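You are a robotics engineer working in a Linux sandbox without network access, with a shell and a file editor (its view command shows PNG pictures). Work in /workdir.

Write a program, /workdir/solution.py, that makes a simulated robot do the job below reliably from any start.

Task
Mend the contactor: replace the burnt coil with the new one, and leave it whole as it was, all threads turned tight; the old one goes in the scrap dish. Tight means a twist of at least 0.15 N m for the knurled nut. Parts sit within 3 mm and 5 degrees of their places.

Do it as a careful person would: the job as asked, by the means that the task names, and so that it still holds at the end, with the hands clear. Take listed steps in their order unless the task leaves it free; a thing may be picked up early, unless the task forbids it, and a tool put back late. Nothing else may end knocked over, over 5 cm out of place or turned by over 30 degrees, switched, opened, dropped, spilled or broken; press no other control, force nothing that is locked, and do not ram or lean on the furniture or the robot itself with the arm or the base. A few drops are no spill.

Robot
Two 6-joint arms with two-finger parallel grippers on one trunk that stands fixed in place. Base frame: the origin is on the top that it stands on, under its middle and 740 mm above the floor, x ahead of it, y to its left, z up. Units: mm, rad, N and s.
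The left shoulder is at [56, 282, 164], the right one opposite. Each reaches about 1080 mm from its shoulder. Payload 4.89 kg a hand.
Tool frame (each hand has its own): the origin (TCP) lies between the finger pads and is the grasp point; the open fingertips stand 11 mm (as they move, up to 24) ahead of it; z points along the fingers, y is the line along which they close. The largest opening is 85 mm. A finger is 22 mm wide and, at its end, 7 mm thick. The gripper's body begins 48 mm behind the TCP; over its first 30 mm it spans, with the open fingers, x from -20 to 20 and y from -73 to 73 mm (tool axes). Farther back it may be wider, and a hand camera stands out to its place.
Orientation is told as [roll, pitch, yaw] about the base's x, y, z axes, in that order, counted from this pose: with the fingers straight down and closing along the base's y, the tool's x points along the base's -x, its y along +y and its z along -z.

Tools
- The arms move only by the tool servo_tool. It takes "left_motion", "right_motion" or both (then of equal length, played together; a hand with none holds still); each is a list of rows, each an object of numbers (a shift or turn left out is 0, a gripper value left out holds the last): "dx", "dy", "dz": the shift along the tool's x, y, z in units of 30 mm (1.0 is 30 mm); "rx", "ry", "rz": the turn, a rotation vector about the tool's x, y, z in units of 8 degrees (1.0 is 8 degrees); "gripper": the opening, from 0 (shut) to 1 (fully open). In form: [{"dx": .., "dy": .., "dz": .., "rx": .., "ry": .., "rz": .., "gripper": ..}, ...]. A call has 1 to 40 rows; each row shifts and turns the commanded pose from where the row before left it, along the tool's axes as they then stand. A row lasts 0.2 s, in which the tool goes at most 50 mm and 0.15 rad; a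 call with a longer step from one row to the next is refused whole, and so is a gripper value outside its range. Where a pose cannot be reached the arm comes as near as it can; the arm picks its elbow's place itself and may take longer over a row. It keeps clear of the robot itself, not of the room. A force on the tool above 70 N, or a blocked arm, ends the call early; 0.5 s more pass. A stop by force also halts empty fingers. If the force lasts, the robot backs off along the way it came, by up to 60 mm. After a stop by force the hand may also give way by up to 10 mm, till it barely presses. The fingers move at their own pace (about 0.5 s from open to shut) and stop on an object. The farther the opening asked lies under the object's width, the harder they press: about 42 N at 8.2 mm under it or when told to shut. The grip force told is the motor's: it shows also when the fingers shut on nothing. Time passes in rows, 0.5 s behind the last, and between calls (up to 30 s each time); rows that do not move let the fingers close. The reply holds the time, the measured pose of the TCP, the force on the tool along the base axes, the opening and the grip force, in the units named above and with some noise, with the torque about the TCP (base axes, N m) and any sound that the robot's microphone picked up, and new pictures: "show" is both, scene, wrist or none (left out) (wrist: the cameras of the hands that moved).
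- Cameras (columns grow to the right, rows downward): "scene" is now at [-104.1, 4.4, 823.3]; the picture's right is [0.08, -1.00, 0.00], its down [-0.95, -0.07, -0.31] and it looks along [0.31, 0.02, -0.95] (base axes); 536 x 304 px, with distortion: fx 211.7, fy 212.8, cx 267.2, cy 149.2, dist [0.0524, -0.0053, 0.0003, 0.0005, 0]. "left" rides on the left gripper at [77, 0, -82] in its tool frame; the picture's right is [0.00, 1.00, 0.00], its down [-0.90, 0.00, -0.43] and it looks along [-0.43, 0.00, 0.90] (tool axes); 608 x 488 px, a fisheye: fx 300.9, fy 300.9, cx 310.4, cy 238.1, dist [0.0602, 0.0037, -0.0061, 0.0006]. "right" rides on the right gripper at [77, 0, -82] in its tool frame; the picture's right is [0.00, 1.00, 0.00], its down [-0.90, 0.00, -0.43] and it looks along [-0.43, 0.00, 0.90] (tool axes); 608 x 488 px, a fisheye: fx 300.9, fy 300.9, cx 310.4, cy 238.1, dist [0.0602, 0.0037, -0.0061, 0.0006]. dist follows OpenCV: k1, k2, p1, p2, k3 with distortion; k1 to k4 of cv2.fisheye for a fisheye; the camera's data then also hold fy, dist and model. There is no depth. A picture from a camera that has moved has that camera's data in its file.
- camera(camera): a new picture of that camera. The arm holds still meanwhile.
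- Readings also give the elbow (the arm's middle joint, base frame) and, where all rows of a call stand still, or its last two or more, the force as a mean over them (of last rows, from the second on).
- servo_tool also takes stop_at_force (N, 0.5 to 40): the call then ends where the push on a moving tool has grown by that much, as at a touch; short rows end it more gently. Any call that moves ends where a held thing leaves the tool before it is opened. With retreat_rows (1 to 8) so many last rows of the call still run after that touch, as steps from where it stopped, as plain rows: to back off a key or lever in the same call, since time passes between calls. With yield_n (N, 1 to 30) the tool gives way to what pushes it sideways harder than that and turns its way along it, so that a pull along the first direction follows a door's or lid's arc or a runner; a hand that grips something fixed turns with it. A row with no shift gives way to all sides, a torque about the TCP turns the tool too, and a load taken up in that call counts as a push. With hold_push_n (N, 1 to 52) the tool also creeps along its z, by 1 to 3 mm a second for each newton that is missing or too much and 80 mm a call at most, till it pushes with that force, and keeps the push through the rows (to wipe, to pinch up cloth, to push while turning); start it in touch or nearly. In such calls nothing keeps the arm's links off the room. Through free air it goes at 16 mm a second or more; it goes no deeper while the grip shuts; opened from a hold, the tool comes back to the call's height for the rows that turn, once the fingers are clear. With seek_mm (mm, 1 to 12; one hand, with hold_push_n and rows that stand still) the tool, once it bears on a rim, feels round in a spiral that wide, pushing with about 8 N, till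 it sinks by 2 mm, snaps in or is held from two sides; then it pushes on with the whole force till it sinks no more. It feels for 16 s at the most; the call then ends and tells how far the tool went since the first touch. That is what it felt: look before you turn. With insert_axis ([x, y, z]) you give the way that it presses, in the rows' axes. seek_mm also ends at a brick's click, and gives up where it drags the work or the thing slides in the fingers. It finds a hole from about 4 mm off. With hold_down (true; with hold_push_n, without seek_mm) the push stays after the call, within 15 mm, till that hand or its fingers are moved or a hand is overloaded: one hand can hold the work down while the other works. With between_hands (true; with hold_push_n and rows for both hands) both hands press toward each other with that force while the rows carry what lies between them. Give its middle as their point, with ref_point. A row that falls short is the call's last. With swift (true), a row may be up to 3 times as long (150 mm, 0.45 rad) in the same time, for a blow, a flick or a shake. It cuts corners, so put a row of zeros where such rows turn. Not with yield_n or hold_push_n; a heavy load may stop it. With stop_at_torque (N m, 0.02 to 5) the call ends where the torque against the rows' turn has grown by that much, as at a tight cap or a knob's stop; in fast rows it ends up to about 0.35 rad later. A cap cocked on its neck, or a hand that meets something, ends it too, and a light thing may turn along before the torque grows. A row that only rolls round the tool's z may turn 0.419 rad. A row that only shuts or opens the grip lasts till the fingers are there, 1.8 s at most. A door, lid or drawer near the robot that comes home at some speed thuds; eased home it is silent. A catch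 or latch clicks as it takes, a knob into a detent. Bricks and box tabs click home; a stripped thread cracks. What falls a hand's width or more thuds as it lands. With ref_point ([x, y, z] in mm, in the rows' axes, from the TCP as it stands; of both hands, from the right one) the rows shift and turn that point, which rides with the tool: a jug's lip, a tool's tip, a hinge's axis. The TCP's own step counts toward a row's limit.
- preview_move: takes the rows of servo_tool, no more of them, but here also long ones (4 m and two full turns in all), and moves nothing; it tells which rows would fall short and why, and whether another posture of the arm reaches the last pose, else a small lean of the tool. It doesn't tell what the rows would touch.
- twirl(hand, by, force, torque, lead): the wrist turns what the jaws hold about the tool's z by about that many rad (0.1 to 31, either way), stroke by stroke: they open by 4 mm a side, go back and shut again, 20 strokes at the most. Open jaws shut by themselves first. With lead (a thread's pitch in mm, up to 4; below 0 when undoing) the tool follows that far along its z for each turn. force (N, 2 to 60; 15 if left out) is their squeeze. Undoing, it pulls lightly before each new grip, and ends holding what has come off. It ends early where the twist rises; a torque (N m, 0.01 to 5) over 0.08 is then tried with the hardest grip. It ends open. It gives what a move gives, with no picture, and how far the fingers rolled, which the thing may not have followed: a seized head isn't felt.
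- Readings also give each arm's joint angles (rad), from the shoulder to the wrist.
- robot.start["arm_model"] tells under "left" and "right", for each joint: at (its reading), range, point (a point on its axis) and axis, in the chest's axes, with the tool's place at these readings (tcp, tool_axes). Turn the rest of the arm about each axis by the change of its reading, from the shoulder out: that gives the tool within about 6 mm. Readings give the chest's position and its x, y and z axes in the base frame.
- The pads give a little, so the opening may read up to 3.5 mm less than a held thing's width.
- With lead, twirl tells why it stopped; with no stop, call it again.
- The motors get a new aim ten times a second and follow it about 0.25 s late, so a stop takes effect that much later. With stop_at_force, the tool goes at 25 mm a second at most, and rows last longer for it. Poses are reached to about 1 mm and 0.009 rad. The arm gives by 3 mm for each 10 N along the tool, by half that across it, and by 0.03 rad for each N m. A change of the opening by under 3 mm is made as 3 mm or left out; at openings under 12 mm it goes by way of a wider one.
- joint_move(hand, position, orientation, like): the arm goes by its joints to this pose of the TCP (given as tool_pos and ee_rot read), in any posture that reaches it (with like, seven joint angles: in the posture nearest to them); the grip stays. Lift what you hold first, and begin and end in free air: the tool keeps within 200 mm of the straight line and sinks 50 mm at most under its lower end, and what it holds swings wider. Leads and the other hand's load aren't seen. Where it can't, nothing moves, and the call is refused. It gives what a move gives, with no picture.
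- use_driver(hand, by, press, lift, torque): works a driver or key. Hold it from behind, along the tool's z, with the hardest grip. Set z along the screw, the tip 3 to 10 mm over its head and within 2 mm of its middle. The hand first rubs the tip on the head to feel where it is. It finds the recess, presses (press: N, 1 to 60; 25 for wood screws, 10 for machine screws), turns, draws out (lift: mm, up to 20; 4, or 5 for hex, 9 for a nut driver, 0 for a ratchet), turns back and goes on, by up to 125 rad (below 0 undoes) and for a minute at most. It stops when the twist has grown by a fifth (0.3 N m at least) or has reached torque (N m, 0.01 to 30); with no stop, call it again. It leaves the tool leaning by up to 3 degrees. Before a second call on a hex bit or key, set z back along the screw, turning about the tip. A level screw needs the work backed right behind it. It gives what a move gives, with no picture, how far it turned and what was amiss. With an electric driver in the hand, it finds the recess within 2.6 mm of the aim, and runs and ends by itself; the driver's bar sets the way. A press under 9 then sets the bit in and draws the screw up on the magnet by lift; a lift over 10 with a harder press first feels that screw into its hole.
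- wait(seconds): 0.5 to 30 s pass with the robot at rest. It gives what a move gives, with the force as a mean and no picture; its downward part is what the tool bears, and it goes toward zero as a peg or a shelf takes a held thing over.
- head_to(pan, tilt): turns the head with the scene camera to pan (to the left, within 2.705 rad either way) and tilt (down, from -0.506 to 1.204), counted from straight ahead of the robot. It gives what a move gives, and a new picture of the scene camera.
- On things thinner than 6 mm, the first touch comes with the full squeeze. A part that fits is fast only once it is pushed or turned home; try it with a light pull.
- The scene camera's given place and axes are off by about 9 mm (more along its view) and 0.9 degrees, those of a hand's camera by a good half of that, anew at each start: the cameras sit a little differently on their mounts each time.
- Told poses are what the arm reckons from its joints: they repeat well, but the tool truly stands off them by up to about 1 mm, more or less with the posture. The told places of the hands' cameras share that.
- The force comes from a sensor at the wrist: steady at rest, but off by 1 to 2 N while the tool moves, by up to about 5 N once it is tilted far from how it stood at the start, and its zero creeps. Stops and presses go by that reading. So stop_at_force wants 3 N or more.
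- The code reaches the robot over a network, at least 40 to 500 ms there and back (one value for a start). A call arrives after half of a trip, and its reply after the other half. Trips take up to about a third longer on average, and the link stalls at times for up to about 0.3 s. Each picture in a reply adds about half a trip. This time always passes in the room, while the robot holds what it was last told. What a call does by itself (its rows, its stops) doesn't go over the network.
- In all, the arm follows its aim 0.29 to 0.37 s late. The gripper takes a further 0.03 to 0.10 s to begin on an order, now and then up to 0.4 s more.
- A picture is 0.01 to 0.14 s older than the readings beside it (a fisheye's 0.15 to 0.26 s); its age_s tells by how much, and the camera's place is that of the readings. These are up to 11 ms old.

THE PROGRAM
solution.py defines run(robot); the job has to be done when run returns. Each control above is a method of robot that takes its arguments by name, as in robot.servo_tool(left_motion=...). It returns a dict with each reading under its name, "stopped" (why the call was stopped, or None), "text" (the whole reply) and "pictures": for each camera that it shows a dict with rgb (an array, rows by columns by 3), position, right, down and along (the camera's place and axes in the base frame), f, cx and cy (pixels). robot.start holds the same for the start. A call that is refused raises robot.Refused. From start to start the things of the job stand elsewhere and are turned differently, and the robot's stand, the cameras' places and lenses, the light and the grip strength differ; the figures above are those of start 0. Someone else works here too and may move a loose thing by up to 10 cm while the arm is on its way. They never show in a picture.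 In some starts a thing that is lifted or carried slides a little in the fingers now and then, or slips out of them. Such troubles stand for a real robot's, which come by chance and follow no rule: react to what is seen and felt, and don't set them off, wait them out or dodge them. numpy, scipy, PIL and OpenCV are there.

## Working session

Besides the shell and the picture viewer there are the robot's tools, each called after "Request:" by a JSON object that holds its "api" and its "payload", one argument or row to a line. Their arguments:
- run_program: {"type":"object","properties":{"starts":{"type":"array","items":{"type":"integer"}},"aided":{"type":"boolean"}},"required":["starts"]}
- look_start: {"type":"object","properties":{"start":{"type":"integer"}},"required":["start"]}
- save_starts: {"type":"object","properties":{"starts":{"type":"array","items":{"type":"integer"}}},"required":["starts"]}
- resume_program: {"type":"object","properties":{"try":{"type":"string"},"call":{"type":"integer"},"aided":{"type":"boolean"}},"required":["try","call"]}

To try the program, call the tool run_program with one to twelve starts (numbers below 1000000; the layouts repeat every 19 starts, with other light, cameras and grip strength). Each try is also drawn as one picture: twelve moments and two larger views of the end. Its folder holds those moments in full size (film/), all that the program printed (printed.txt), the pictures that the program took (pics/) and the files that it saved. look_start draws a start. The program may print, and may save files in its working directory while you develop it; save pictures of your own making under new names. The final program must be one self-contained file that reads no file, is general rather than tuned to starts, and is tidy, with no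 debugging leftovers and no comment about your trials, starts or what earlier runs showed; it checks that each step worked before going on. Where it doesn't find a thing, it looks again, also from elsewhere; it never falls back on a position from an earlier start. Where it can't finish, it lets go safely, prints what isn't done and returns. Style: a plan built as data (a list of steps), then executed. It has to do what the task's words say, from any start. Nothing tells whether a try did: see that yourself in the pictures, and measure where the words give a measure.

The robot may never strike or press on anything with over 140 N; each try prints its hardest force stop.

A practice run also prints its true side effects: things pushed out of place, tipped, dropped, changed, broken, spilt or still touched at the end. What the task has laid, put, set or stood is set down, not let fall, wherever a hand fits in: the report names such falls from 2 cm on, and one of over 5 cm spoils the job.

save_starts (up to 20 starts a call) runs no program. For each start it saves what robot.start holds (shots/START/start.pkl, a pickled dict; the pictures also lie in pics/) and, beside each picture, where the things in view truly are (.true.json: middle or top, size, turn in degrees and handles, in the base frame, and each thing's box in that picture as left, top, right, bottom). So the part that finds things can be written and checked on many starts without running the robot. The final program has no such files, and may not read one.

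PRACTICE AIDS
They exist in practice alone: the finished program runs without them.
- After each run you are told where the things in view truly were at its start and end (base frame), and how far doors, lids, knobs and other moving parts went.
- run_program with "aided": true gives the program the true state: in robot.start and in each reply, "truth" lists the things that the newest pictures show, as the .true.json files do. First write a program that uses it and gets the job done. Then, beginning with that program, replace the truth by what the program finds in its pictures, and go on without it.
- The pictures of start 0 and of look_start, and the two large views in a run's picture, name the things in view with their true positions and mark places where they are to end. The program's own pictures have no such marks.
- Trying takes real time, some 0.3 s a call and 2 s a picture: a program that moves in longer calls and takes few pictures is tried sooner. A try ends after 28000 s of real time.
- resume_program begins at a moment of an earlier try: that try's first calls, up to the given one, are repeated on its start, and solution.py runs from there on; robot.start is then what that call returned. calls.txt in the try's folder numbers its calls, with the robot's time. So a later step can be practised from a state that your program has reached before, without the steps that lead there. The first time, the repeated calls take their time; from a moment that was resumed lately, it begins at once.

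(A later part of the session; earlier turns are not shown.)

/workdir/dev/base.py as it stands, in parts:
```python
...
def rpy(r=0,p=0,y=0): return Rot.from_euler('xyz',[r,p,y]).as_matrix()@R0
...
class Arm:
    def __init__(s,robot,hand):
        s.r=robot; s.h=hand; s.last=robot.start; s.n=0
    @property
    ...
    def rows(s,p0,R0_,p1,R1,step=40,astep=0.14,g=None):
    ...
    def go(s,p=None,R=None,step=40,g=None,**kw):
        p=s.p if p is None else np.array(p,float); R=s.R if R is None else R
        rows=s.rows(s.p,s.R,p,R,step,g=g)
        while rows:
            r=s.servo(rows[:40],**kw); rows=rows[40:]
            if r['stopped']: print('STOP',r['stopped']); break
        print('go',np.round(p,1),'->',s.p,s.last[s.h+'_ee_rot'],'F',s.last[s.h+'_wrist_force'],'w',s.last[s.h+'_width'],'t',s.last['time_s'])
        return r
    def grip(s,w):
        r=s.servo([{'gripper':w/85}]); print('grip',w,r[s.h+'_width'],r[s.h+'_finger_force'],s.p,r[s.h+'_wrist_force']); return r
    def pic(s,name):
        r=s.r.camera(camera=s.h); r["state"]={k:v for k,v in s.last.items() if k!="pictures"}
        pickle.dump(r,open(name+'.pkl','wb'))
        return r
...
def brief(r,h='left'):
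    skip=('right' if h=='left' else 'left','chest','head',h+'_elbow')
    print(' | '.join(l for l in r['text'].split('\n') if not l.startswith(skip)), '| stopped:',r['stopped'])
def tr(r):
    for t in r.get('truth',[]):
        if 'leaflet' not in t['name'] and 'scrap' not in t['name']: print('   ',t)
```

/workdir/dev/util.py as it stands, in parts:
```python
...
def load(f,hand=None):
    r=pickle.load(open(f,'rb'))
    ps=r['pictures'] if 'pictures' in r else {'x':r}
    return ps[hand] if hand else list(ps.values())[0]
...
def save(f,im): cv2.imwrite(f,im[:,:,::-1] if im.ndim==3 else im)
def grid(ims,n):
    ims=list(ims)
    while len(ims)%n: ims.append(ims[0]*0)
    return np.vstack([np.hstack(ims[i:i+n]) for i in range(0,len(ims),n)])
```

Request:
{"api": "run_program", "payload": {
  "starts": [12],
  "aided": true
}}

```text
start 12: the program ran to its end; ended at 119 s after 12 calls; force stops 0; side effects: none; picture: runs/005_start12/film.png
truly, at the start (base frame, mm): new coil middle [296.0, 229.0, 14.0], turned -154.0 degrees; contactor cover middle [310.0, 90.0, 55.0], turned -90.0 degrees; knurled nut middle [279.0, 109.0, 95.0], turned -90.0 degrees; knurled nut middle [341.0, 71.0, 95.0], turned -90.0 degrees; con scrap top [311.0, -115.0, 4.0], turned -111.0 degrees; contactor leaflet middle [573.0, 148.0, 133.0], turned -88.0 degrees; scrap dish middle [311.0, -115.0, 14.0], turned -111.0 degrees
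truly, at the end (base frame, mm): new coil middle [296.0, 229.0, 14.0], turned -154.0 degrees; contactor cover middle [310.0, 90.0, 55.0], turned -90.0 degrees; knurled nut middle [279.0, 109.0, 97.0], turned -91.0 degrees; knurled nut middle [341.0, 71.0, 95.0], turned -90.0 degrees; con scrap top [311.0, -115.0, 4.0], turned -111.0 degrees; scrap dish middle [311.0, -115.0, 14.0], turned -111.0 degrees; contactor leaflet middle [573.0, 148.0, 133.0], turned -88.0 degrees
3, 1.574, 0.592] | fingers rolled: -6.283 | strokes: 4 | stopped: None
    {'name': 'new coil', 'centre': [296.0, 229.0, 14.0], 'size': [38.0, 46.0, 28.0], 'yaw': -154.0, 'tilt': 0, 'foot_top_z': [0.0, 28.0]}
    {'name': 'contactor cover', 'centre': [310.0, 90.0, 55.0], 'size': [56.0, 80.0, 62.0], 'yaw': -90.0, 'tilt': 0, 'foot_top_z': [24.0, 86.0]}
    {'name': 'knurled nut', 'centre': [279.0, 109.0, 96.0], 'size': [24.0, 24.0, 18.0], 'yaw': -91.0, 'tilt': 0, 'foot_top_z': [87.0, 105.0]}
    {'name': 'knurled nut', 'centre': [341.0, 71.0, 95.0], 'size': [24.0, 24.0, 18.0], 'yaw': -90.0, 'tilt': 0, 'foot_top_z': [86.0, 104.0]}
time_s: 81.2 | left_tool_pos: [278.2, 109.9, 113.4] | left_ee_rot: [0.002, -0.012, -0.012] | left_wrist_force: [0.2, 0.0, 0.0] | left_mean force: [0.25, -0.04, 0.22] | left_torque: [-0.01, 0.02, 0.01] | left_width: 35.6 | left_finger_force: 0.0 | left_joint angles: [0.604, -0.152, 0.0, 2.349, 2.206, 1.58, 0.59] | fingers rolled: -6.283 | strokes: 4 | stopped: None
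    {'name': 'new coil', 'centre': [296.0, 229.0, 14.0], 'size': [38.0, 46.0, 28.0], 'yaw': -154.0, 'tilt': 0, 'foot_top_z': [0.0, 28.0]}
    {'name': 'contactor cover', 'centre': [310.0, 90.0, 55.0], 'size': [56.0, 80.0, 62.0], 'yaw': -90.0, 'tilt': 0, 'foot_top_z': [24.0, 86.0]}
    {'name': 'knurled nut', 'centre': [279.0, 109.0, 96.0], 'size': [24.0, 24.0, 18.0], 'yaw': -91.0, 'tilt': 0, 'foot_top_z': [87.0, 105.0]}
    {'name': 'knurled nut', 'centre': [341.0, 71.0, 95.0], 'size': [24.0, 24.0, 18.0], 'yaw': -90.0, 'tilt': 0, 'foot_top_z': [86.0, 104.0]}
time_s: 118.4 | left_tool_pos: [278.2, 109.8, 113.6] | left_ee_rot: [0.01, -0.019, -0.013] | left_wrist_force: [0.4, 0.2, -0.2] | left_mean force: [-0.04, 0.16, 0.11] | left_torque: [-0.01, 0.04, 0.0] | left_width: 35.6 | left_finger_force: 0.1 | left_joint angles: [0.611, -0.15, 0.0, 2.347, 2.206, 1.59, 0.599] | fingers rolled: -6.283 | strokes: 4 | stopped: None
    {'name': 'new coil', 'centre': [296.0, 229.0, 14.0], 'size': [38.0, 46.0, 28.0], 'yaw': -154.0, 'tilt': 0, 'foot_top_z': [0.0, 28.0]}
    {'name': 'contactor cover', 'centre': [310.0, 90.0, 55.0], 'size': [56.0, 80.0, 62.0], 'yaw': -90.0, 'tilt': 0, 'foot_top_z': [24.0, 86.0]}
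    {'name': 'knurled nut', 'centre': [279.0, 109.0, 97.0], 'size': [24.0, 24.0, 18.0], 'yaw': -91.0, 'tilt': 0, 'foot_top_z': [88.0, 106.0]}
    {'name': 'knurled nut', 'centre': [341.0, 71.0, 95.0], 'size': [24.0, 24.0, 18.0], 'yaw': -90.0, 'tilt': 0, 'foot_top_z': [86.0, 104.0]}
```

```bash
cd /workdir; cat runs/005_start12/calls.txt; grep -v "^    {" runs/005_start12/printed.txt; cat > dev/e3.py <<'EOF'
def run(robot):
    a=Arm(robot,'left')
    c=np.array([310.,90,0])
    n=c+[-31,19,0]
    a.go([n[0],n[1],115],rpy())
    for i in range(4):
        a.last=robot.twirl(hand='left',by=-31,force=30,lead=-0.8,torque=1.0)
        brief(a.last); r=a.pic(f'n{i+1}'); tr(r)
        if a.last['left_width']<28: break
    a.go(a.p+[0,0,30]); r=a.pic('n9'); tr(r)
EOF
cat dev/base.py dev/e3.py > solution.py
```

```text
1 1.3 s servo_tool
2 4.1 s servo_tool
3 6.0 s servo_tool
4 7.1 s servo_tool
5 8.0 s servo_tool
6 8.0 s camera
7 44.7 s twirl
8 44.8 s camera
9 81.2 s twirl
10 81.3 s camera
11 118.4 s twirl
12 118.5 s camera
go [601.3 398.1 400. ] -> [601.2 398.  400.3] [0.002, 0.0, 0.0] F [-0.1, 0.1, -0.5] w 85.1 t 1.3
go [290. 150. 380.] -> [289.7 150.3 379.7] [0.002, -0.002, 0.0] F [0.1, -0.1, -0.2] w 85.1 t 4.1
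go [279. 109. 160.] -> [278.5 108.9 160.3] [-0.002, 0.003, 0.0] F [-0.1, 0.3, 0.0] w 45.3 t 6.0
go [279. 109. 113.] -> [279.6 108.8 113.5] [0.0, 0.0, 0.0] F [-0.2, 0.3, 0.2] w 45.3 t 7.1
go [279. 109. 113.] -> [278.4 108.9 112.3] [0.0, -0.002, 0.0] F [0.0, 0.3, 0.3] w 45.3 t 8.0
time_s: 44.7 | left_tool_pos: [278.3, 109.8, 112.3] | left_ee_rot: [0.0, -0.005, -0.005] | left_wrist_force: [0.2, 0.1, -0.1] | left_mean force: [0.07, 0.06, -0.06] | left_torque: [0.0, 0.02, 0.01] | left_width: 35.6 | left_finger_force: 0.2 | left_joint angles: [0.599, -0.148, 0.0, 2.347, 2.203, 1.574, 0.592] | fingers rolled: -6.283 | strokes: 4 | stopped: None
time_s: 81.2 | left_tool_pos: [278.2, 109.9, 113.4] | left_ee_rot: [0.002, -0.012, -0.012] | left_wrist_force: [0.2, 0.0, 0.0] | left_mean force: [0.25, -0.04, 0.22] | left_torque: [-0.01, 0.02, 0.01] | left_width: 35.6 | left_finger_force: 0.0 | left_joint angles: [0.604, -0.152, 0.0, 2.349, 2.206, 1.58, 0.59] | fingers rolled: -6.283 | strokes: 4 | stopped: None
time_s: 118.4 | left_tool_pos: [278.2, 109.8, 113.6] | left_ee_rot: [0.01, -0.019, -0.013] | left_wrist_force: [0.4, 0.2, -0.2] | left_mean force: [-0.04, 0.16, 0.11] | left_torque: [-0.01, 0.04, 0.0] | left_width: 35.6 | left_finger_force: 0.1 | left_joint angles: [0.611, -0.15, 0.0, 2.347, 2.206, 1.59, 0.599] | fingers rolled: -6.283 | strokes: 4 | stopped: None
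```

Request:
{"api": "resume_program", "payload": {
  "try": "runs/005_start12",
  "call": 11,
  "aided": true
}}

```text
start 12: the program ran to its end; ended at 216 s after 7 calls; force stops 0; side effects: con nut0 is still touched; picture: runs/006_start12/film.png
truly, at the start (base frame, mm): new coil middle [296.0, 229.0, 14.0], turned -154.0 degrees; contactor cover middle [310.0, 90.0, 55.0], turned -90.0 degrees; knurled nut middle [279.0, 109.0, 95.0], turned -90.0 degrees; knurled nut middle [341.0, 71.0, 95.0], turned -90.0 degrees; con scrap top [311.0, -115.0, 4.0], turned -111.0 degrees; contactor leaflet middle [573.0, 148.0, 133.0], turned -88.0 degrees; scrap dish middle [311.0, -115.0, 14.0], turned -111.0 degrees
truly, at the end (base frame, mm): new coil middle [296.0, 229.0, 14.0], turned -154.0 degrees; contactor cover middle [310.0, 90.0, 55.0], turned -90.0 degrees; knurled nut middle [279.0, 109.0, 135.0], turned 27.0 degrees; knurled nut middle [341.0, 71.0, 95.0], turned -90.0 degrees; con scrap top [311.0, -115.0, 4.0], turned -111.0 degrees; scrap dish middle [311.0, -115.0, 14.0], turned -111.0 degrees; contactor leaflet middle [573.0, 148.0, 133.0], turned -88.0 degrees
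rist_force: [-0.2, 0.1, -0.3] | left_mean force: [-0.43, 0.24, -0.34] | left_torque: [-0.03, -0.05, 0.01] | left_width: 35.6 | left_finger_force: 0.0 | left_joint angles: [0.602, -0.152, 0.0, 2.334, 2.178, 1.58, 2.7] | fingers rolled: -14.661 | strokes: 6 | stopped: None
    {'name': 'new coil', 'centre': [296.0, 229.0, 14.0], 'size': [38.0, 46.0, 28.0], 'yaw': -154.0, 'tilt': 0, 'foot_top_z': [0.0, 28.0]}
    {'name': 'contactor cover', 'centre': [310.0, 90.0, 55.0], 'size': [56.0, 80.0, 62.0], 'yaw': -90.0, 'tilt': 0, 'foot_top_z': [24.0, 86.0]}
    {'name': 'knurled nut', 'centre': [279.0, 109.0, 99.0], 'size': [24.0, 24.0, 18.0], 'yaw': 28.0, 'tilt': 0, 'foot_top_z': [90.0, 108.0]}
    {'name': 'knurled nut', 'centre': [341.0, 71.0, 95.0], 'size': [24.0, 24.0, 18.0], 'yaw': -90.0, 'tilt': 0, 'foot_top_z': [86.0, 104.0]}
time_s: 215.0 | left_tool_pos: [278.3, 109.0, 122.0] | left_ee_rot: [-0.003, -0.011, 2.098] | left_wrist_force: [-0.5, 0.4, -0.1] | left_torque: [-0.05, -0.09, 0.0] | left_width: 23.7 | left_finger_force: 30.8 | left_joint angles: [0.604, -0.157, 0.0, 2.321, 2.155, 1.58, 2.702] | fingers rolled: -6.283 | strokes: 3 | stopped: it has come off its thread and is still held | stopped: it has come off its thread and is still held
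    {'name': 'new coil', 'centre': [296.0, 229.0, 14.0], 'size': [38.0, 46.0, 28.0], 'yaw': -154.0, 'tilt': 0, 'foot_top_z': [0.0, 28.0]}
    {'name': 'contactor cover', 'centre': [310.0, 90.0, 55.0], 'size': [56.0, 80.0, 62.0], 'yaw': -90.0, 'tilt': 0, 'foot_top_z': [24.0, 86.0]}
    {'name': 'knurled nut', 'centre': [279.0, 109.0, 105.0], 'size': [24.0, 24.0, 18.0], 'yaw': 27.0, 'tilt': 1, 'foot_top_z': [95.0, 114.0]}
    {'name': 'knurled nut', 'centre': [341.0, 71.0, 95.0], 'size': [24.0, 24.0, 18.0], 'yaw': -90.0, 'tilt': 0, 'foot_top_z': [86.0, 104.0]}
go [278.3 109.  152. ] -> [278.1 109.3 152.2] [-0.003, -0.011, 2.098] F [0.2, 0.3, -0.4] w 23.7 t 216.0
    {'name': 'new coil', 'centre': [296.0, 229.0, 14.0], 'size': [38.0, 46.0, 28.0], 'yaw': -154.0, 'tilt': 0, 'foot_top_z': [0.0, 28.0]}
    {'name': 'contactor cover', 'centre': [310.0, 90.0, 55.0], 'size': [56.0, 80.0, 62.0], 'yaw': -90.0, 'tilt': 0, 'foot_top_z': [24.0, 86.0]}
    {'name': 'knurled nut', 'centre': [279.0, 109.0, 135.0], 'size': [24.0, 24.0, 18.0], 'yaw': 27.0, 'tilt': 1, 'foot_top_z': [126.0, 144.0]}
    {'name': 'knurled nut', 'centre': [341.0, 71.0, 95.0], 'size': [24.0, 24.0, 18.0], 'yaw': -90.0, 'tilt': 0, 'foot_top_z': [86.0, 104.0]}
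```

```bash
cd /workdir; ls runs
```

```text
002_start1
003_start12
004_start12
005_start12
006_start12
```

```bash
cd /workdir; cat runs/006_start12/calls.txt; ls runs/006_start12; python3 -c "
import sys; sys.path.insert(0,'dev')
from util import *
ims=[load(f'runs/{i}.pkl')['rgb'][::-1,::-1] for i in ['005_start12/n0','006_start12/n1','006_start12/n2','006_start12/n9']]
ims=[cv2.resize(i[50:350,150:450],None,fx=2.5,fy=2.5,interpolation=cv2.INTER_CUBIC) for i in ims]
save('tmp/b.png',grid(ims,2))
"
```

```text
1 1.3 s servo_tool
2 4.1 s servo_tool
3 6.0 s servo_tool
4 7.1 s servo_tool
5 8.0 s servo_tool
6 8.0 s camera
7 44.7 s twirl
8 44.8 s camera
9 81.2 s twirl
10 81.3 s camera
11 118.4 s twirl
12 119.3 s servo_tool
13 183.9 s twirl
14 184.0 s camera
15 215.0 s twirl
16 215.0 s camera
17 216.0 s servo_tool
18 216.0 s camera
calls.txt
film
film.png
n1.pkl
n2.pkl
n9.pkl
pics
printed.txt
solution.py
```

View /workdir/tmp/b.png

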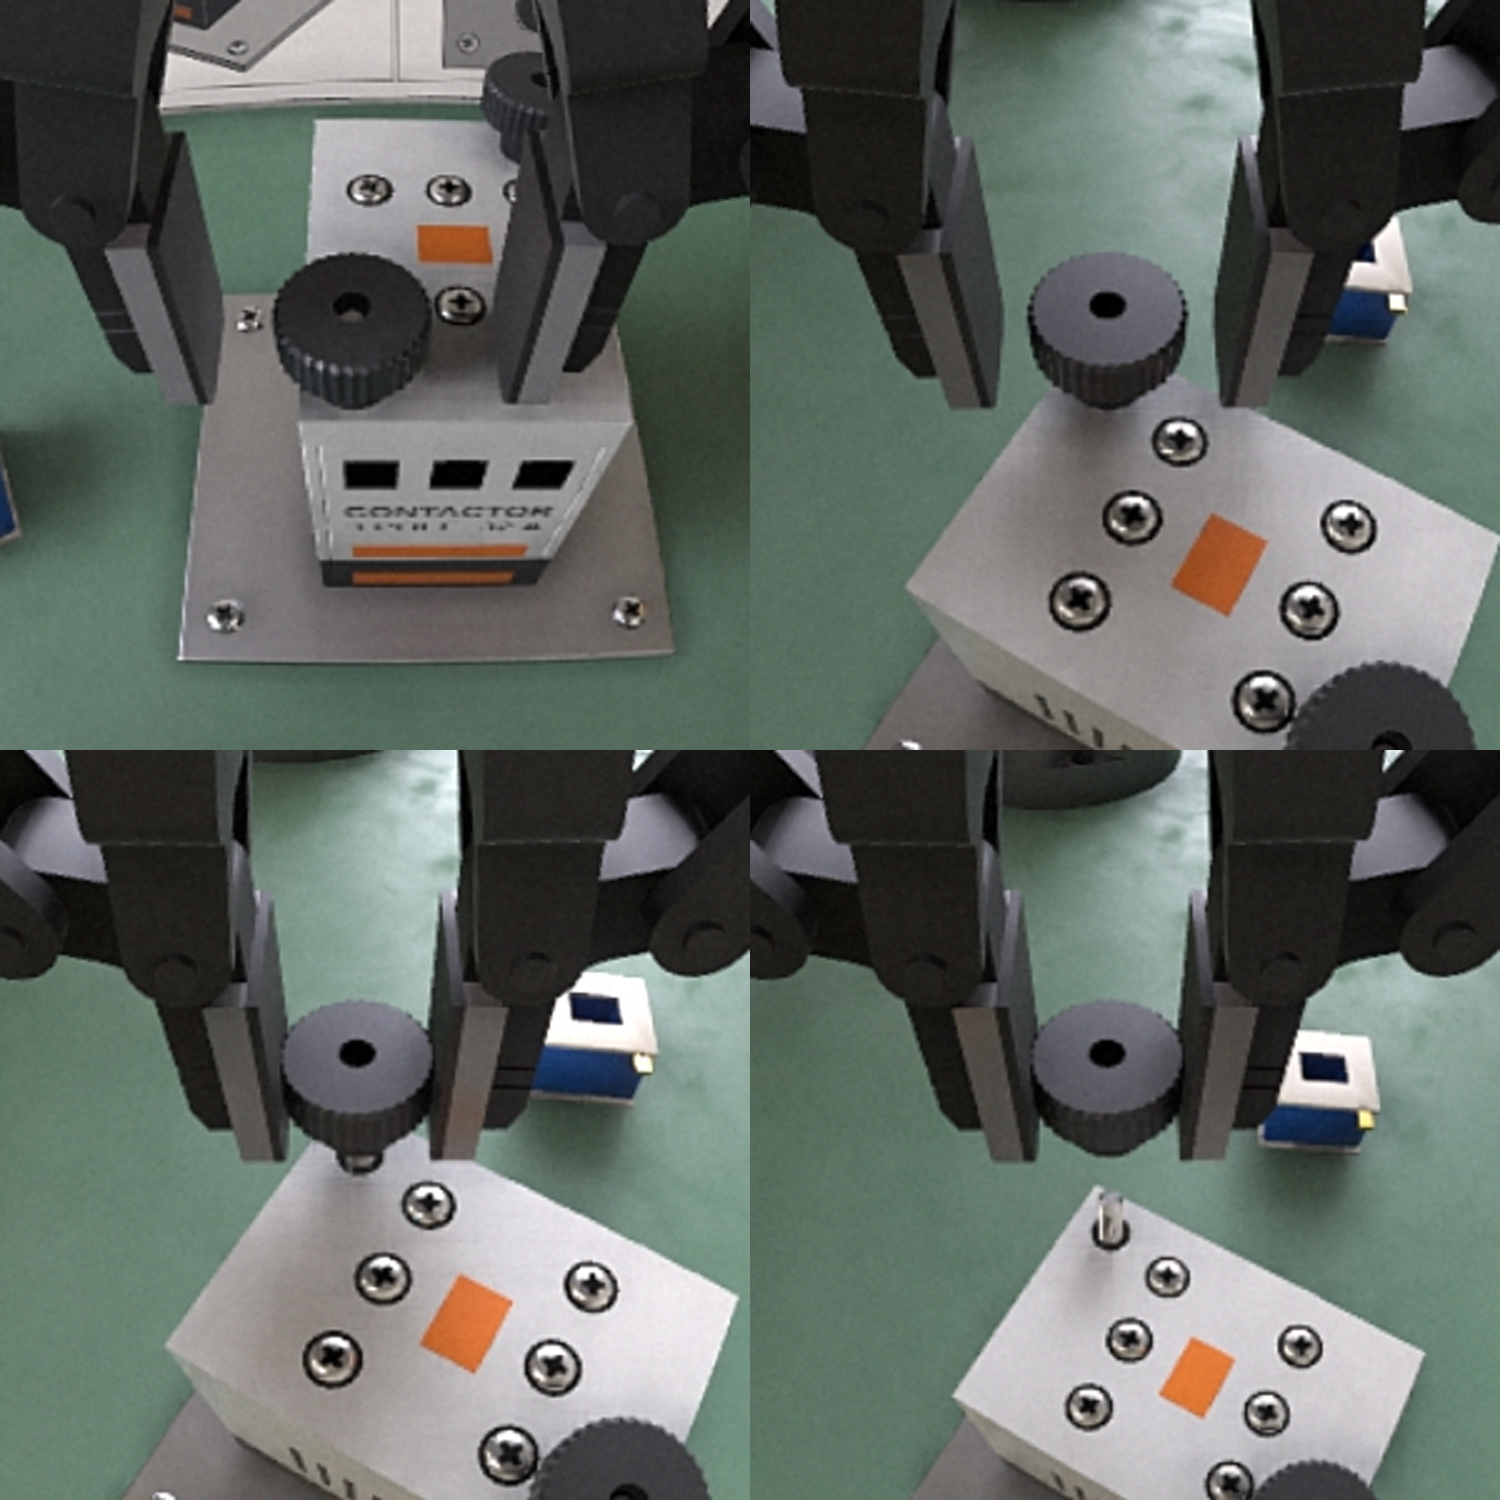

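```bash
cd /workdir; cat > dev/e4.py <<'EOF'
def run(robot):
    a=Arm(robot,'left')
    c=np.array([310.,90,0])
    a.go([200,200,160],rpy())
    a.go([200,200,40],rpy())
    a.go([200,200,20],rpy(),stop_at_force=4); brief(a.last)
    a.go(a.p+[0,0,0.5],g=45); a.grip(45)
    a.go([200,200,160]); tr(a.pic('nut_down'))
    n=c+[31,-19,0]
    a.go([n[0],n[1],160],rpy(),g=40)
    a.go([n[0],n[1],115],rpy(),step=20)
    for i in range(5):
        a.last=robot.twirl(hand='left',by=-31,force=30,lead=-0.8,torque=1.0)
        brief(a.last)
        if a.last['left_width']<28: break
    a.go(a.p+[0,0,40])
    a.go([200,140,160],rpy())
    a.go([200,140,40],rpy())
    a.go([200,140,20],rpy(),stop_at_force=4); brief(a.last)
    a.go(a.p+[0,0,0.5],g=45); a.grip(45)
    a.go([200,140,160],g=85); tr(a.pic('nut_down2'))
    for i,yaw in enumerate([0,1.57,-1.57,0]):
        a.go([c[0],c[1],130],rpy(0,0,yaw)); r=a.pic(f'c{i}')
    a.go([c[0],c[1],80],rpy(),step=20)
    a.grip(0)
    a.pic('cg')
    for i in range(8):
        a.go([c[0],c[1],90+10*i],rpy(),step=10); 
    tr(a.pic('cu'))
    a.go([c[0],c[1],190],rpy())
    tr(a.pic('cu2'))
    a.go([300,330,190],rpy())
    a.go([300,330,65],rpy())
    a.go([300,330,45],rpy(),stop_at_force=5); brief(a.last)
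    a.grip(85)
    a.go([300,330,160],rpy()); tr(a.pic('cd'))
    a.go([c[0],c[1],160],rpy())
    for i,yaw in enumerate([0,0.8,1.57,-0.8,-1.57,0]):
        a.go([c[0],c[1],125],rpy(0,0,yaw)); r=a.pic(f'a{i}')
    tr(r)
EOF
cat dev/base.py dev/e4.py > solution.py
```

```text
(no output)
```

Request:
{"api": "resume_program", "payload": {
  "try": "runs/006_start12",
  "call": 17,
  "aided": true
}}

```text
start 12: the program ran to its end; ended at 473 s after 61 calls; force stops 0; side effects: none; picture: runs/007_start12/film.png
truly, at the start (base frame, mm): new coil middle [296.0, 229.0, 14.0], turned -154.0 degrees; contactor cover middle [310.0, 90.0, 55.0], turned -90.0 degrees; knurled nut middle [279.0, 109.0, 95.0], turned -90.0 degrees; knurled nut middle [341.0, 71.0, 95.0], turned -90.0 degrees; con scrap top [311.0, -115.0, 4.0], turned -111.0 degrees; contactor leaflet middle [573.0, 148.0, 133.0], turned -88.0 degrees; scrap dish middle [311.0, -115.0, 14.0], turned -111.0 degrees
truly, at the end (base frame, mm): new coil middle [296.0, 229.0, 14.0], turned -154.0 degrees; armature middle [310.0, 90.0, 56.0], turned -90.0 degrees; contactor cover middle [301.0, 330.0, 31.0], turned -90.0 degrees; knurled nut middle [201.0, 199.0, 9.0], turned -93.0 degrees; knurled nut middle [202.0, 139.0, 9.0], turned -91.0 degrees; burnt coil middle [310.0, 90.0, 30.0], turned -90.0 degrees; con scrap top [311.0, -115.0, 4.0], turned -111.0 degrees; scrap dish middle [311.0, -115.0, 14.0], turned -111.0 degrees; contactor leaflet middle [573.0, 148.0, 133.0], turned -88.0 degrees
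2 329.8  56.3] [-0.2, 0.1, 0.0]
go [300. 330. 160.] -> [300.3 329.9 160.2] [0.0, -0.001, 0.0] F [-0.6, -0.2, -0.6] w 85.1 t 456.6
    {'name': 'new coil', 'centre': [296.0, 229.0, 14.0], 'size': [38.0, 46.0, 28.0], 'yaw': -154.0, 'tilt': 0, 'foot_top_z': [0.0, 28.0]}
    {'name': 'armature', 'centre': [310.0, 90.0, 56.0], 'size': [40.0, 49.0, 36.0], 'yaw': -90.0, 'tilt': 0, 'foot_top_z': [38.0, 74.0]}
    {'name': 'contactor cover', 'centre': [301.0, 330.0, 31.0], 'size': [56.0, 80.0, 62.0], 'yaw': -90.0, 'tilt': 0, 'foot_top_z': [0.0, 62.0]}
    {'name': 'knurled nut', 'centre': [201.0, 199.0, 9.0], 'size': [24.0, 24.0, 18.0], 'yaw': -93.0, 'tilt': 0, 'foot_top_z': [0.0, 18.0]}
    {'name': 'knurled nut', 'centre': [202.0, 139.0, 9.0], 'size': [24.0, 24.0, 18.0], 'yaw': -91.0, 'tilt': 0, 'foot_top_z': [0.0, 18.0]}
    {'name': 'burnt coil', 'centre': [310.0, 90.0, 30.0], 'size': [38.0, 46.0, 28.0], 'yaw': -90.0, 'tilt': 0, 'foot_top_z': [16.0, 44.0]}
go [310.  90. 160.] -> [310.   89.5 160.2] [0.002, -0.002, 0.0] F [-0.9, 0.1, -0.2] w 85.1 t 458.9
go [310.  90. 125.] -> [310.   90.7 124.9] [0.0, 0.007, 0.0] F [-0.3, 0.1, 0.1] w 85.1 t 459.8
go [310.  90. 125.] -> [310.4  89.5 125.1] [-0.005, 0.0, 0.801] F [-0.4, -0.2, -0.3] w 85.1 t 461.8
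go [310.  90. 125.] -> [310.   90.5 124.9] [0.0, 0.002, 1.566] F [-0.4, -0.2, -0.2] w 85.1 t 463.8
go [310.  90. 125.] -> [310.1  90.3 124.8] [-0.002, 0.003, -0.798] F [-0.4, 0.1, -0.1] w 85.1 t 468.0
go [310.  90. 125.] -> [309.9  90.2 124.8] [-0.002, 0.003, -1.571] F [-0.6, 0.3, -0.3] w 85.1 t 470.0
go [310.  90. 125.] -> [309.7  90.3 125.1] [0.002, -0.004, 0.003] F [-0.3, 0.1, -0.1] w 85.1 t 473.2
    {'name': 'new coil', 'centre': [296.0, 229.0, 14.0], 'size': [38.0, 46.0, 28.0], 'yaw': -154.0, 'tilt': 0, 'foot_top_z': [0.0, 28.0]}
    {'name': 'armature', 'centre': [310.0, 90.0, 56.0], 'size': [40.0, 49.0, 36.0], 'yaw': -90.0, 'tilt': 0, 'foot_top_z': [38.0, 74.0]}
    {'name': 'contactor cover', 'centre': [301.0, 330.0, 31.0], 'size': [56.0, 80.0, 62.0], 'yaw': -90.0, 'tilt': 0, 'foot_top_z': [0.0, 62.0]}
    {'name': 'knurled nut', 'centre': [201.0, 199.0, 9.0], 'size': [24.0, 24.0, 18.0], 'yaw': -93.0, 'tilt': 0, 'foot_top_z': [0.0, 18.0]}
    {'name': 'knurled nut', 'centre': [202.0, 139.0, 9.0], 'size': [24.0, 24.0, 18.0], 'yaw': -91.0, 'tilt': 0, 'foot_top_z': [0.0, 18.0]}
    {'name': 'burnt coil', 'centre': [310.0, 90.0, 30.0], 'size': [38.0, 46.0, 28.0], 'yaw': -90.0, 'tilt': 0, 'foot_top_z': [16.0, 44.0]}
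```

```bash
cd /workdir; cat runs/007*/printed.txt | cut -c1-330
```

```text
go [200. 200. 160.] -> [200.2 199.7 159.1] [0.003, 0.004, 0.007] F [0.2, -0.3, 0.4] w 23.7 t 219.6
go [200. 200.  40.] -> [200.  199.6  40.9] [-0.001, 0.0, -0.004] F [-0.3, 0.4, -0.1] w 23.7 t 220.9
STOP stopped in row 1 (left hand): the force on the tool changed by as much as was asked; the commanded pose now lies on the row's line, as far along as the tool got
go [200. 200.  20.] -> [200.5 199.9  25.9] [-0.001, 0.002, -0.004] F [-0.3, 0.3, -0.3] w 23.7 t 222.5
time_s: 222.5 | left_tool_pos: [200.5, 199.9, 25.9] | left_ee_rot: [-0.001, 0.002, -0.004] | left_wrist_force: [-0.3, 0.3, -0.3] | left_torque: [-0.04, -0.05, 0.01] | left_width: 23.7 | left_finger_force: 31.2 | left_joint angles: [0.463, -0.3, 0.0, 2.751, 2.45, 1.569, 0.459] | left joints allow a turn about the tool's z of: [3.
go [200.5 199.9  26.4] -> [200.7 199.7  26.6] [-0.001, 0.002, -0.004] F [0.2, 0.1, -0.2] w 45.5 t 223.6
grip 45 45.5 0.0 [200.7 199.7  26.6] [-0.3, 0.1, -0.1]
go [200. 200. 160.] -> [199.3 199.9 159.4] [-0.001, 0.0, -0.004] F [-0.2, -0.2, -0.4] w 45.5 t 226.0
    {'name': 'new coil', 'centre': [296.0, 229.0, 14.0], 'size': [38.0, 46.0, 28.0], 'yaw': -154.0, 'tilt': 0, 'foot_top_z': [0.0, 28.0]}
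    {'name': 'contactor cover', 'centre': [310.0, 90.0, 55.0], 'size': [56.0, 80.0, 62.0], 'yaw': -90.0, 'tilt': 0, 'foot_top_z': [24.0, 86.0]}
    {'name': 'knurled nut', 'centre': [201.0, 199.0, 9.0], 'size': [24.0, 24.0, 18.0], 'yaw': -93.0, 'tilt': 0, 'foot_top_z': [0.0, 18.0]}
    {'name': 'knurled nut', 'centre': [341.0, 71.0, 95.0], 'size': [24.0, 24.0, 18.0], 'yaw': -90.0, 'tilt': 0, 'foot_top_z': [86.0, 104.0]}
go [341.  71. 160.] -> [341.2  71.5 160.3] [0.0, 0.0, 0.007] F [-0.2, 0.7, 0.1] w 40.5 t 227.8
go [341.  71. 115.] -> [341.5  71.2 115.7] [-0.002, -0.003, -0.001] F [-0.5, -0.1, 0.1] w 40.5 t 229.1
time_s: 294.3 | left_tool_pos: [339.9, 72.0, 116.9] | left_ee_rot: [-0.003, -0.004, 2.087] | left_wrist_force: [-0.3, 0.0, -0.1] | left_mean force: [-0.18, -0.07, -0.18] | left_torque: [0.0, -0.06, 0.01] | left_width: 35.6 | left_finger_force: 0.1 | left_joint angles: [0.59, 0.021, 0.0, 2.175, 2.196, 1.574, 2.679] | fingers roll
time_s: 367.4 | left_tool_pos: [340.4, 71.8, 119.1] | left_ee_rot: [0.009, 0.006, 2.087] | left_wrist_force: [-0.2, 0.1, -0.7] | left_mean force: [-0.45, -0.03, -0.78] | left_torque: [0.0, -0.05, 0.0] | left_width: 35.6 | left_finger_force: 0.1 | left_joint angles: [0.583, 0.016, 0.0, 2.176, 2.194, 1.56, 2.67] | fingers rolled: 
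time_s: 411.8 | left_tool_pos: [340.2, 71.5, 125.0] | left_ee_rot: [0.004, 0.019, 2.089] | left_wrist_force: [-0.2, -0.1, -0.6] | left_torque: [0.02, -0.05, 0.0] | left_width: 23.9 | left_finger_force: 30.1 | left_joint angles: [0.583, 0.0, 0.0, 2.178, 2.194, 1.559, 2.67] | fingers rolled: -9.425 | strokes: 4 | stopped: it has c
go [340.2  71.5 165. ] -> [340.4  71.6 165.1] [0.004, 0.019, 2.089] F [-0.1, -0.1, -0.8] w 23.9 t 412.7
go [200. 140. 160.] -> [199.4 139.6 159.8] [-0.002, 0.002, 0.0] F [-0.2, -0.2, -0.2] w 23.9 t 416.4
go [200. 140.  40.] -> [200.  140.8  40.5] [0.002, -0.003, 0.001] F [-0.6, 0.0, -0.1] w 23.9 t 417.6
STOP stopped in row 1 (left hand): the force on the tool changed by as much as was asked; the commanded pose now lies on the row's line, as far along as the tool got
go [200. 140.  20.] -> [200.7 139.8  28.6] [0.002, -0.002, 0.001] F [-0.7, 0.3, -0.3] w 23.9 t 419.1
time_s: 419.1 | left_tool_pos: [200.7, 139.8, 28.6] | left_ee_rot: [0.002, -0.002, 0.001] | left_wrist_force: [-0.7, 0.3, -0.3] | left_torque: [-0.04, -0.13, 0.01] | left_width: 23.9 | left_finger_force: 30.5 | left_joint angles: [0.667, -0.115, 0.0, 2.621, 2.506, 1.574, 0.668] | left joints allow a turn about the tool's z of: [
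go [200.7 139.8  29.1] -> [200.3 140.   29.8] [0.002, -0.002, 0.001] F [-0.5, 0.3, -0.5] w 44.9 t 420.2
grip 45 44.9 0.0 [200.3 140.1  29.8] [-0.4, 0.1, -0.3]
go [200. 140. 160.] -> [200.2 140.2 160.1] [0.0, -0.003, 0.001] F [-0.4, -0.2, -0.8] w 84.9 t 422.6
    {'name': 'new coil', 'centre': [296.0, 229.0, 14.0], 'size': [38.0, 46.0, 28.0], 'yaw': -154.0, 'tilt': 0, 'foot_top_z': [0.0, 28.0]}
    {'name': 'contactor cover', 'centre': [310.0, 90.0, 55.0], 'size': [56.0, 80.0, 62.0], 'yaw': -90.0, 'tilt': 0, 'foot_top_z': [24.0, 86.0]}
    {'name': 'knurled nut', 'centre': [201.0, 199.0, 9.0], 'size': [24.0, 24.0, 18.0], 'yaw': -93.0, 'tilt': 0, 'foot_top_z': [0.0, 18.0]}
    {'name': 'knurled nut', 'centre': [202.0, 139.0, 9.0], 'size': [24.0, 24.0, 18.0], 'yaw': -91.0, 'tilt': 0, 'foot_top_z': [0.0, 18.0]}
go [310.  90. 130.] -> [310.5  89.3 129. ] [0.003, 0.0, 0.002] F [-0.2, 0.1, -0.3] w 84.9 t 424.2
go [310.  90. 130.] -> [309.9  90.3 130.5] [0.002, 0.002, 1.569] F [-0.3, 0.1, 0.0] w 84.9 t 427.4
go [310.  90. 130.] -> [309.5  90.2 130.6] [-0.002, 0.005, -1.57] F [-0.5, -0.1, -0.2] w 84.9 t 432.8
go [310.  90. 130.] -> [309.8  90.1 130.4] [-0.002, -0.003, 0.003] F [-0.2, 0.0, -0.1] w 84.9 t 435.9
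go [310.  90.  80.] -> [309.5  90.3  80.4] [-0.002, -0.002, 0.002] F [-0.2, -0.3, 0.4] w 84.9 t 437.3
grip 0 55.9 30.4 [309.6  90.2  80.4] [0.2, -0.1, 0.4]
go [310.  90.  90.] -> [309.8  90.3  89.6] [-0.002, 0.005, -0.007] F [-0.3, 0.0, -2.2] w 55.9 t 440.3
go [310.  90. 100.] -> [310.4  90.2  99.8] [-0.002, -0.002, 0.002] F [-0.4, 0.8, -2.4] w 55.9 t 441.4
go [310.  90. 110.] -> [309.7  90.  110.4] [0.007, -0.004, 0.002] F [-0.4, 0.5, -1.9] w 55.9 t 442.5
go [310.  90. 120.] -> [309.9  90.1 120. ] [-0.002, 0.005, 0.0] F [-0.1, 0.4, -1.7] w 55.9 t 443.4
go [310.  90. 130.] -> [310.1  90.  129.9] [-0.002, 0.005, 0.0] F [-0.2, 0.6, -2.3] w 55.9 t 444.5
go [310.  90. 140.] -> [309.7  90.  140. ] [0.0, -0.005, 0.0] F [-0.6, 0.5, -2.0] w 55.9 t 445.5
go [310.  90. 150.] -> [310.3  89.7 149.9] [0.002, -0.001, 0.0] F [-1.9, 1.7, -2.7] w 55.9 t 446.6
go [310.  90. 160.] -> [310.7  89.8 160.1] [-0.002, 0.002, 0.0] F [-0.3, -0.2, -2.1] w 55.9 t 447.7
    {'name': 'new coil', 'centre': [296.0, 229.0, 14.0], 'size': [38.0, 46.0, 28.0], 'yaw': -154.0, 'tilt': 0, 'foot_top_z': [0.0, 28.0]}
    {'name': 'armature', 'centre': [310.0, 90.0, 56.0], 'size': [40.0, 49.0, 36.0], 'yaw': -90.0, 'tilt': 0, 'foot_top_z': [38.0, 74.0]}
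    {'name': 'contactor cover', 'centre': [311.0, 89.0, 135.0], 'size': [56.0, 80.0, 62.0], 'yaw': -90.0, 'tilt': 0, 'foot_top_z': [103.0, 166.0]}
    {'name': 'knurled nut', 'centre': [201.0, 199.0, 9.0], 'size': [24.0, 24.0, 18.0], 'yaw': -93.0, 'tilt': 0, 'foot_top_z': [0.0, 18.0]}
    {'name': 'knurled nut', 'centre': [202.0, 139.0, 9.0], 'size': [24.0, 24.0, 18.0], 'yaw': -91.0, 'tilt': 0, 'foot_top_z': [0.0, 18.0]}
go [310.  90. 190.] -> [309.3  89.9 190. ] [0.003, 0.0, 0.0] F [-0.7, -0.4, -2.2] w 55.9 t 448.7
    {'name': 'new coil', 'centre': [296.0, 229.0, 14.0], 'size': [38.0, 46.0, 28.0], 'yaw': -154.0, 'tilt': 0, 'foot_top_z': [0.0, 28.0]}
    {'name': 'armature', 'centre': [310.0, 90.0, 56.0], 'size': [40.0, 49.0, 36.0], 'yaw': -90.0, 'tilt': 0, 'foot_top_z': [38.0, 74.0]}
    {'name': 'contactor cover', 'centre': [309.0, 89.0, 165.0], 'size': [56.0, 80.0, 62.0], 'yaw': -90.0, 'tilt': 0, 'foot_top_z': [133.0, 196.0]}
    {'name': 'knurled nut', 'centre': [201.0, 199.0, 9.0], 'size': [24.0, 24.0, 18.0], 'yaw': -93.0, 'tilt': 0, 'foot_top_z': [0.0, 18.0]}
    {'name': 'knurled nut', 'centre': [202.0, 139.0, 9.0], 'size': [24.0, 24.0, 18.0], 'yaw': -91.0, 'tilt': 0, 'foot_top_z': [0.0, 18.0]}
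    {'name': 'burnt coil', 'centre': [310.0, 90.0, 30.0], 'size': [38.0, 46.0, 28.0], 'yaw': -90.0, 'tilt': 0, 'foot_top_z': [16.0, 44.0]}
go [300. 330. 190.] -> [299.7 329.6 189. ] [0.003, 0.002, 0.0] F [-0.3, -0.6, -1.7] w 55.9 t 450.9
go [300. 330.  65.] -> [301.1 329.9  66.3] [-0.002, -0.003, 0.0] F [-0.5, 0.3, -1.2] w 55.9 t 452.4
STOP stopped in row 1 (left hand): the force on the tool changed by as much as was asked; the commanded pose now lies on the row's line, as far along as the tool got
go [300. 330.  45.] -> [300.3 329.8  56.3] [0.0, -0.003, 0.0] F [-1.0, -0.4, 2.2] w 55.9 t 453.8
time_s: 453.8 | left_tool_pos: [300.3, 329.8, 56.3] | left_ee_rot: [0.0, -0.003, 0.0] | left_wrist_force: [-1.0, -0.4, 2.2] | left_torque: [0.12, -0.14, 0.04] | left_width: 55.9 | left_finger_force: 30.5 | left_joint angles: [-0.192, -0.45, 0.0, 2.709, 2.262, 1.569, -0.192] | left joints allow a turn about the tool's z of: [2.79
grip 85 85.1 0.1 [300.2 329.8  56.3] [-0.2, 0.1, 0.0]
go [300. 330. 160.] -> [300.3 329.9 160.2] [0.0, -0.001, 0.0] F [-0.6, -0.2, -0.6] w 85.1 t 456.6
    {'name': 'new coil', 'centre': [296.0, 229.0, 14.0], 'size': [38.0, 46.0, 28.0], 'yaw': -154.0, 'tilt': 0, 'foot_top_z': [0.0, 28.0]}
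    {'name': 'armature', 'centre': [310.0, 90.0, 56.0], 'size': [40.0, 49.0, 36.0], 'yaw': -90.0, 'tilt': 0, 'foot_top_z': [38.0, 74.0]}
    {'name': 'contactor cover', 'centre': [301.0, 330.0, 31.0], 'size': [56.0, 80.0, 62.0], 'yaw': -90.0, 'tilt': 0, 'foot_top_z': [0.0, 62.0]}
    {'name': 'knurled nut', 'centre': [201.0, 199.0, 9.0], 'size': [24.0, 24.0, 18.0], 'yaw': -93.0, 'tilt': 0, 'foot_top_z': [0.0, 18.0]}
    {'name': 'knurled nut', 'centre': [202.0, 139.0, 9.0], 'size': [24.0, 24.0, 18.0], 'yaw': -91.0, 'tilt': 0, 'foot_top_z': [0.0, 18.0]}
    {'name': 'burnt coil', 'centre': [310.0, 90.0, 30.0], 'size': [38.0, 46.0, 28.0], 'yaw': -90.0, 'tilt': 0, 'foot_top_z': [16.0, 44.0]}
go [310.  90. 160.] -> [310.   89.5 160.2] [0.002, -0.002, 0.0] F [-0.9, 0.1, -0.2] w 85.1 t 458.9
go [310.  90. 125.] -> [310.   90.7 124.9] [0.0, 0.007, 0.0] F [-0.3, 0.1, 0.1] w 85.1 t 459.8
go [310.  90. 125.] -> [310.4  89.5 125.1] [-0.005, 0.0, 0.801] F [-0.4, -0.2, -0.3] w 85.1 t 461.8
go [310.  90. 125.] -> [310.   90.5 124.9] [0.0, 0.002, 1.566] F [-0.4, -0.2, -0.2] w 85.1 t 463.8
go [310.  90. 125.] -> [310.1  90.3 124.8] [-0.002, 0.003, -0.798] F [-0.4, 0.1, -0.1] w 85.1 t 468.0
go [310.  90. 125.] -> [309.9  90.2 124.8] [-0.002, 0.003, -1.571] F [-0.6, 0.3, -0.3] w 85.1 t 470.0
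go [310.  90. 125.] -> [309.7  90.3 125.1] [0.002, -0.004, 0.003] F [-0.3, 0.1, -0.1] w 85.1 t 473.2
    {'name': 'new coil', 'centre': [296.0, 229.0, 14.0], 'size': [38.0, 46.0, 28.0], 'yaw': -154.0, 'tilt': 0, 'foot_top_z': [0.0, 28.0]}
    {'name': 'armature', 'centre': [310.0, 90.0, 56.0], 'size': [40.0, 49.0, 36.0], 'yaw': -90.0, 'tilt': 0, 'foot_top_z': [38.0, 74.0]}
    {'name': 'contactor cover', 'centre': [301.0, 330.0, 31.0], 'size': [56.0, 80.0, 62.0], 'yaw': -90.0, 'tilt': 0, 'foot_top_z': [0.0, 62.0]}
    {'name': 'knurled nut', 'centre': [201.0, 199.0, 9.0], 'size': [24.0, 24.0, 18.0], 'yaw': -93.0, 'tilt': 0, 'foot_top_z': [0.0, 18.0]}
    {'name': 'knurled nut', 'centre': [202.0, 139.0, 9.0], 'size': [24.0, 24.0, 18.0], 'yaw': -91.0, 'tilt': 0, 'foot_top_z': [0.0, 18.0]}
    {'name': 'burnt coil', 'centre': [310.0, 90.0, 30.0], 'size': [38.0, 46.0, 28.0], 'yaw': -90.0, 'tilt': 0, 'foot_top_z': [16.0, 44.0]}
```

```bash
cd /workdir; python3 -c "
import sys; sys.path.insert(0,'dev')
from util import *
ims=[load(f'runs/007_start12/{i}.pkl')['rgb'][::-1,::-1] for i in ['a0','a1','a2','a3','cu','c0']]
ims=[cv2.resize(i[100:400,150:450],None,fx=2,fy=2,interpolation=cv2.INTER_CUBIC) for i in ims]
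save('tmp/b.png',grid(ims,3))
"
cat > dev/e5.py <<'EOF'
def run(robot):
    a=Arm(robot,'left')
    c=np.array([310.,90,0])
    a.go([c[0],c[1],110],rpy(),g=60)
    a.go([c[0],c[1],80],rpy(),step=20)
    a.grip(0); a.pic('ag')
    a.go([c[0],c[1],110],rpy(),step=10)
    a.go([c[0],c[1],180],rpy(),step=20); tr(a.pic('au'))
    a.go([200,40,180],rpy())
    a.go([200,40,55],rpy())
    a.go([200,40,30],rpy(),stop_at_force=4)
    a.grip(60); 
    a.go([200,40,70],rpy(),g=85); tr(a.pic('ad'))
    a.go([200,40,70],rpy(0,0,-1.57)); a.pic('ad1')
    a.go([200,40,130],rpy())
    for i,yaw in enumerate([0,0.8,1.57,-1.57,0]):
        a.go([c[0],c[1],120],rpy(0,0,yaw)); r=a.pic(f'b{i}')
    a.go([c[0],c[1],120],rpy(),g=52)
    a.go([c[0],c[1],70],rpy(),step=20);a.pic('b5')
    a.go([c[0],c[1],52],rpy(),stop_at_force=5);a.pic('b6')
    a.grip(0); a.pic('bg')
    a.go([c[0],c[1],90],rpy(),step=10)
    a.go([c[0],c[1],150],rpy(),step=20); tr(a.pic('bu'))
    a.go([311,-115,150],rpy())
    a.go([311,-115,60],rpy())
    a.go([311,-115,30],rpy(),stop_at_force=4)
    a.grip(55); 
    a.go([311,-115,130],rpy(),g=85); tr(a.pic('bd'))
    for i,yaw in enumerate([0,0.8,1.57,-1.57,0]):
        a.go([c[0],c[1],120],rpy(0,0,yaw)); r=a.pic(f'e{i}')
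    a.go([c[0],c[1],70],rpy(),g=52);a.pic('e5')
    a.go([c[0],c[1],130],rpy(),g=85)
EOF
python3 - <<'EOF'
s=open('/workdir/dev/base.py').read()
s=s.replace("s.last=robot.start; s.n=0","s.last=robot.start; s.n=0; s.cp=s.p; s.cR=s.R")
s=s.replace("rows=s.rows(s.p,s.R,p,R,step,g=g)","rows=s.rows(s.cp,s.cR,p,R,step,g=g); s.cp=p; s.cR=R")
s=s.replace("print('STOP',r['stopped']); break","print('STOP',r['stopped'][:60]); s.cp=s.p; break")
s=s.replace("p=s.p if p is None else np.array(p,float); R=s.R if R is None else R","p=s.cp if p is None else np.array(p,float); R=s.cR if R is None else R")
s=s.replace("print('   ',t)","print('   ',t['name'],t['centre'],t['yaw'],t['tilt'],end=';')")
open('/workdir/dev/base.py','w').write(s)
EOF
cat dev/base.py dev/e5.py > solution.py; tail -3 runs/007_start12/calls.txt
```

```text
76 470.1 s camera
77 473.2 s servo_tool
78 473.3 s camera
```

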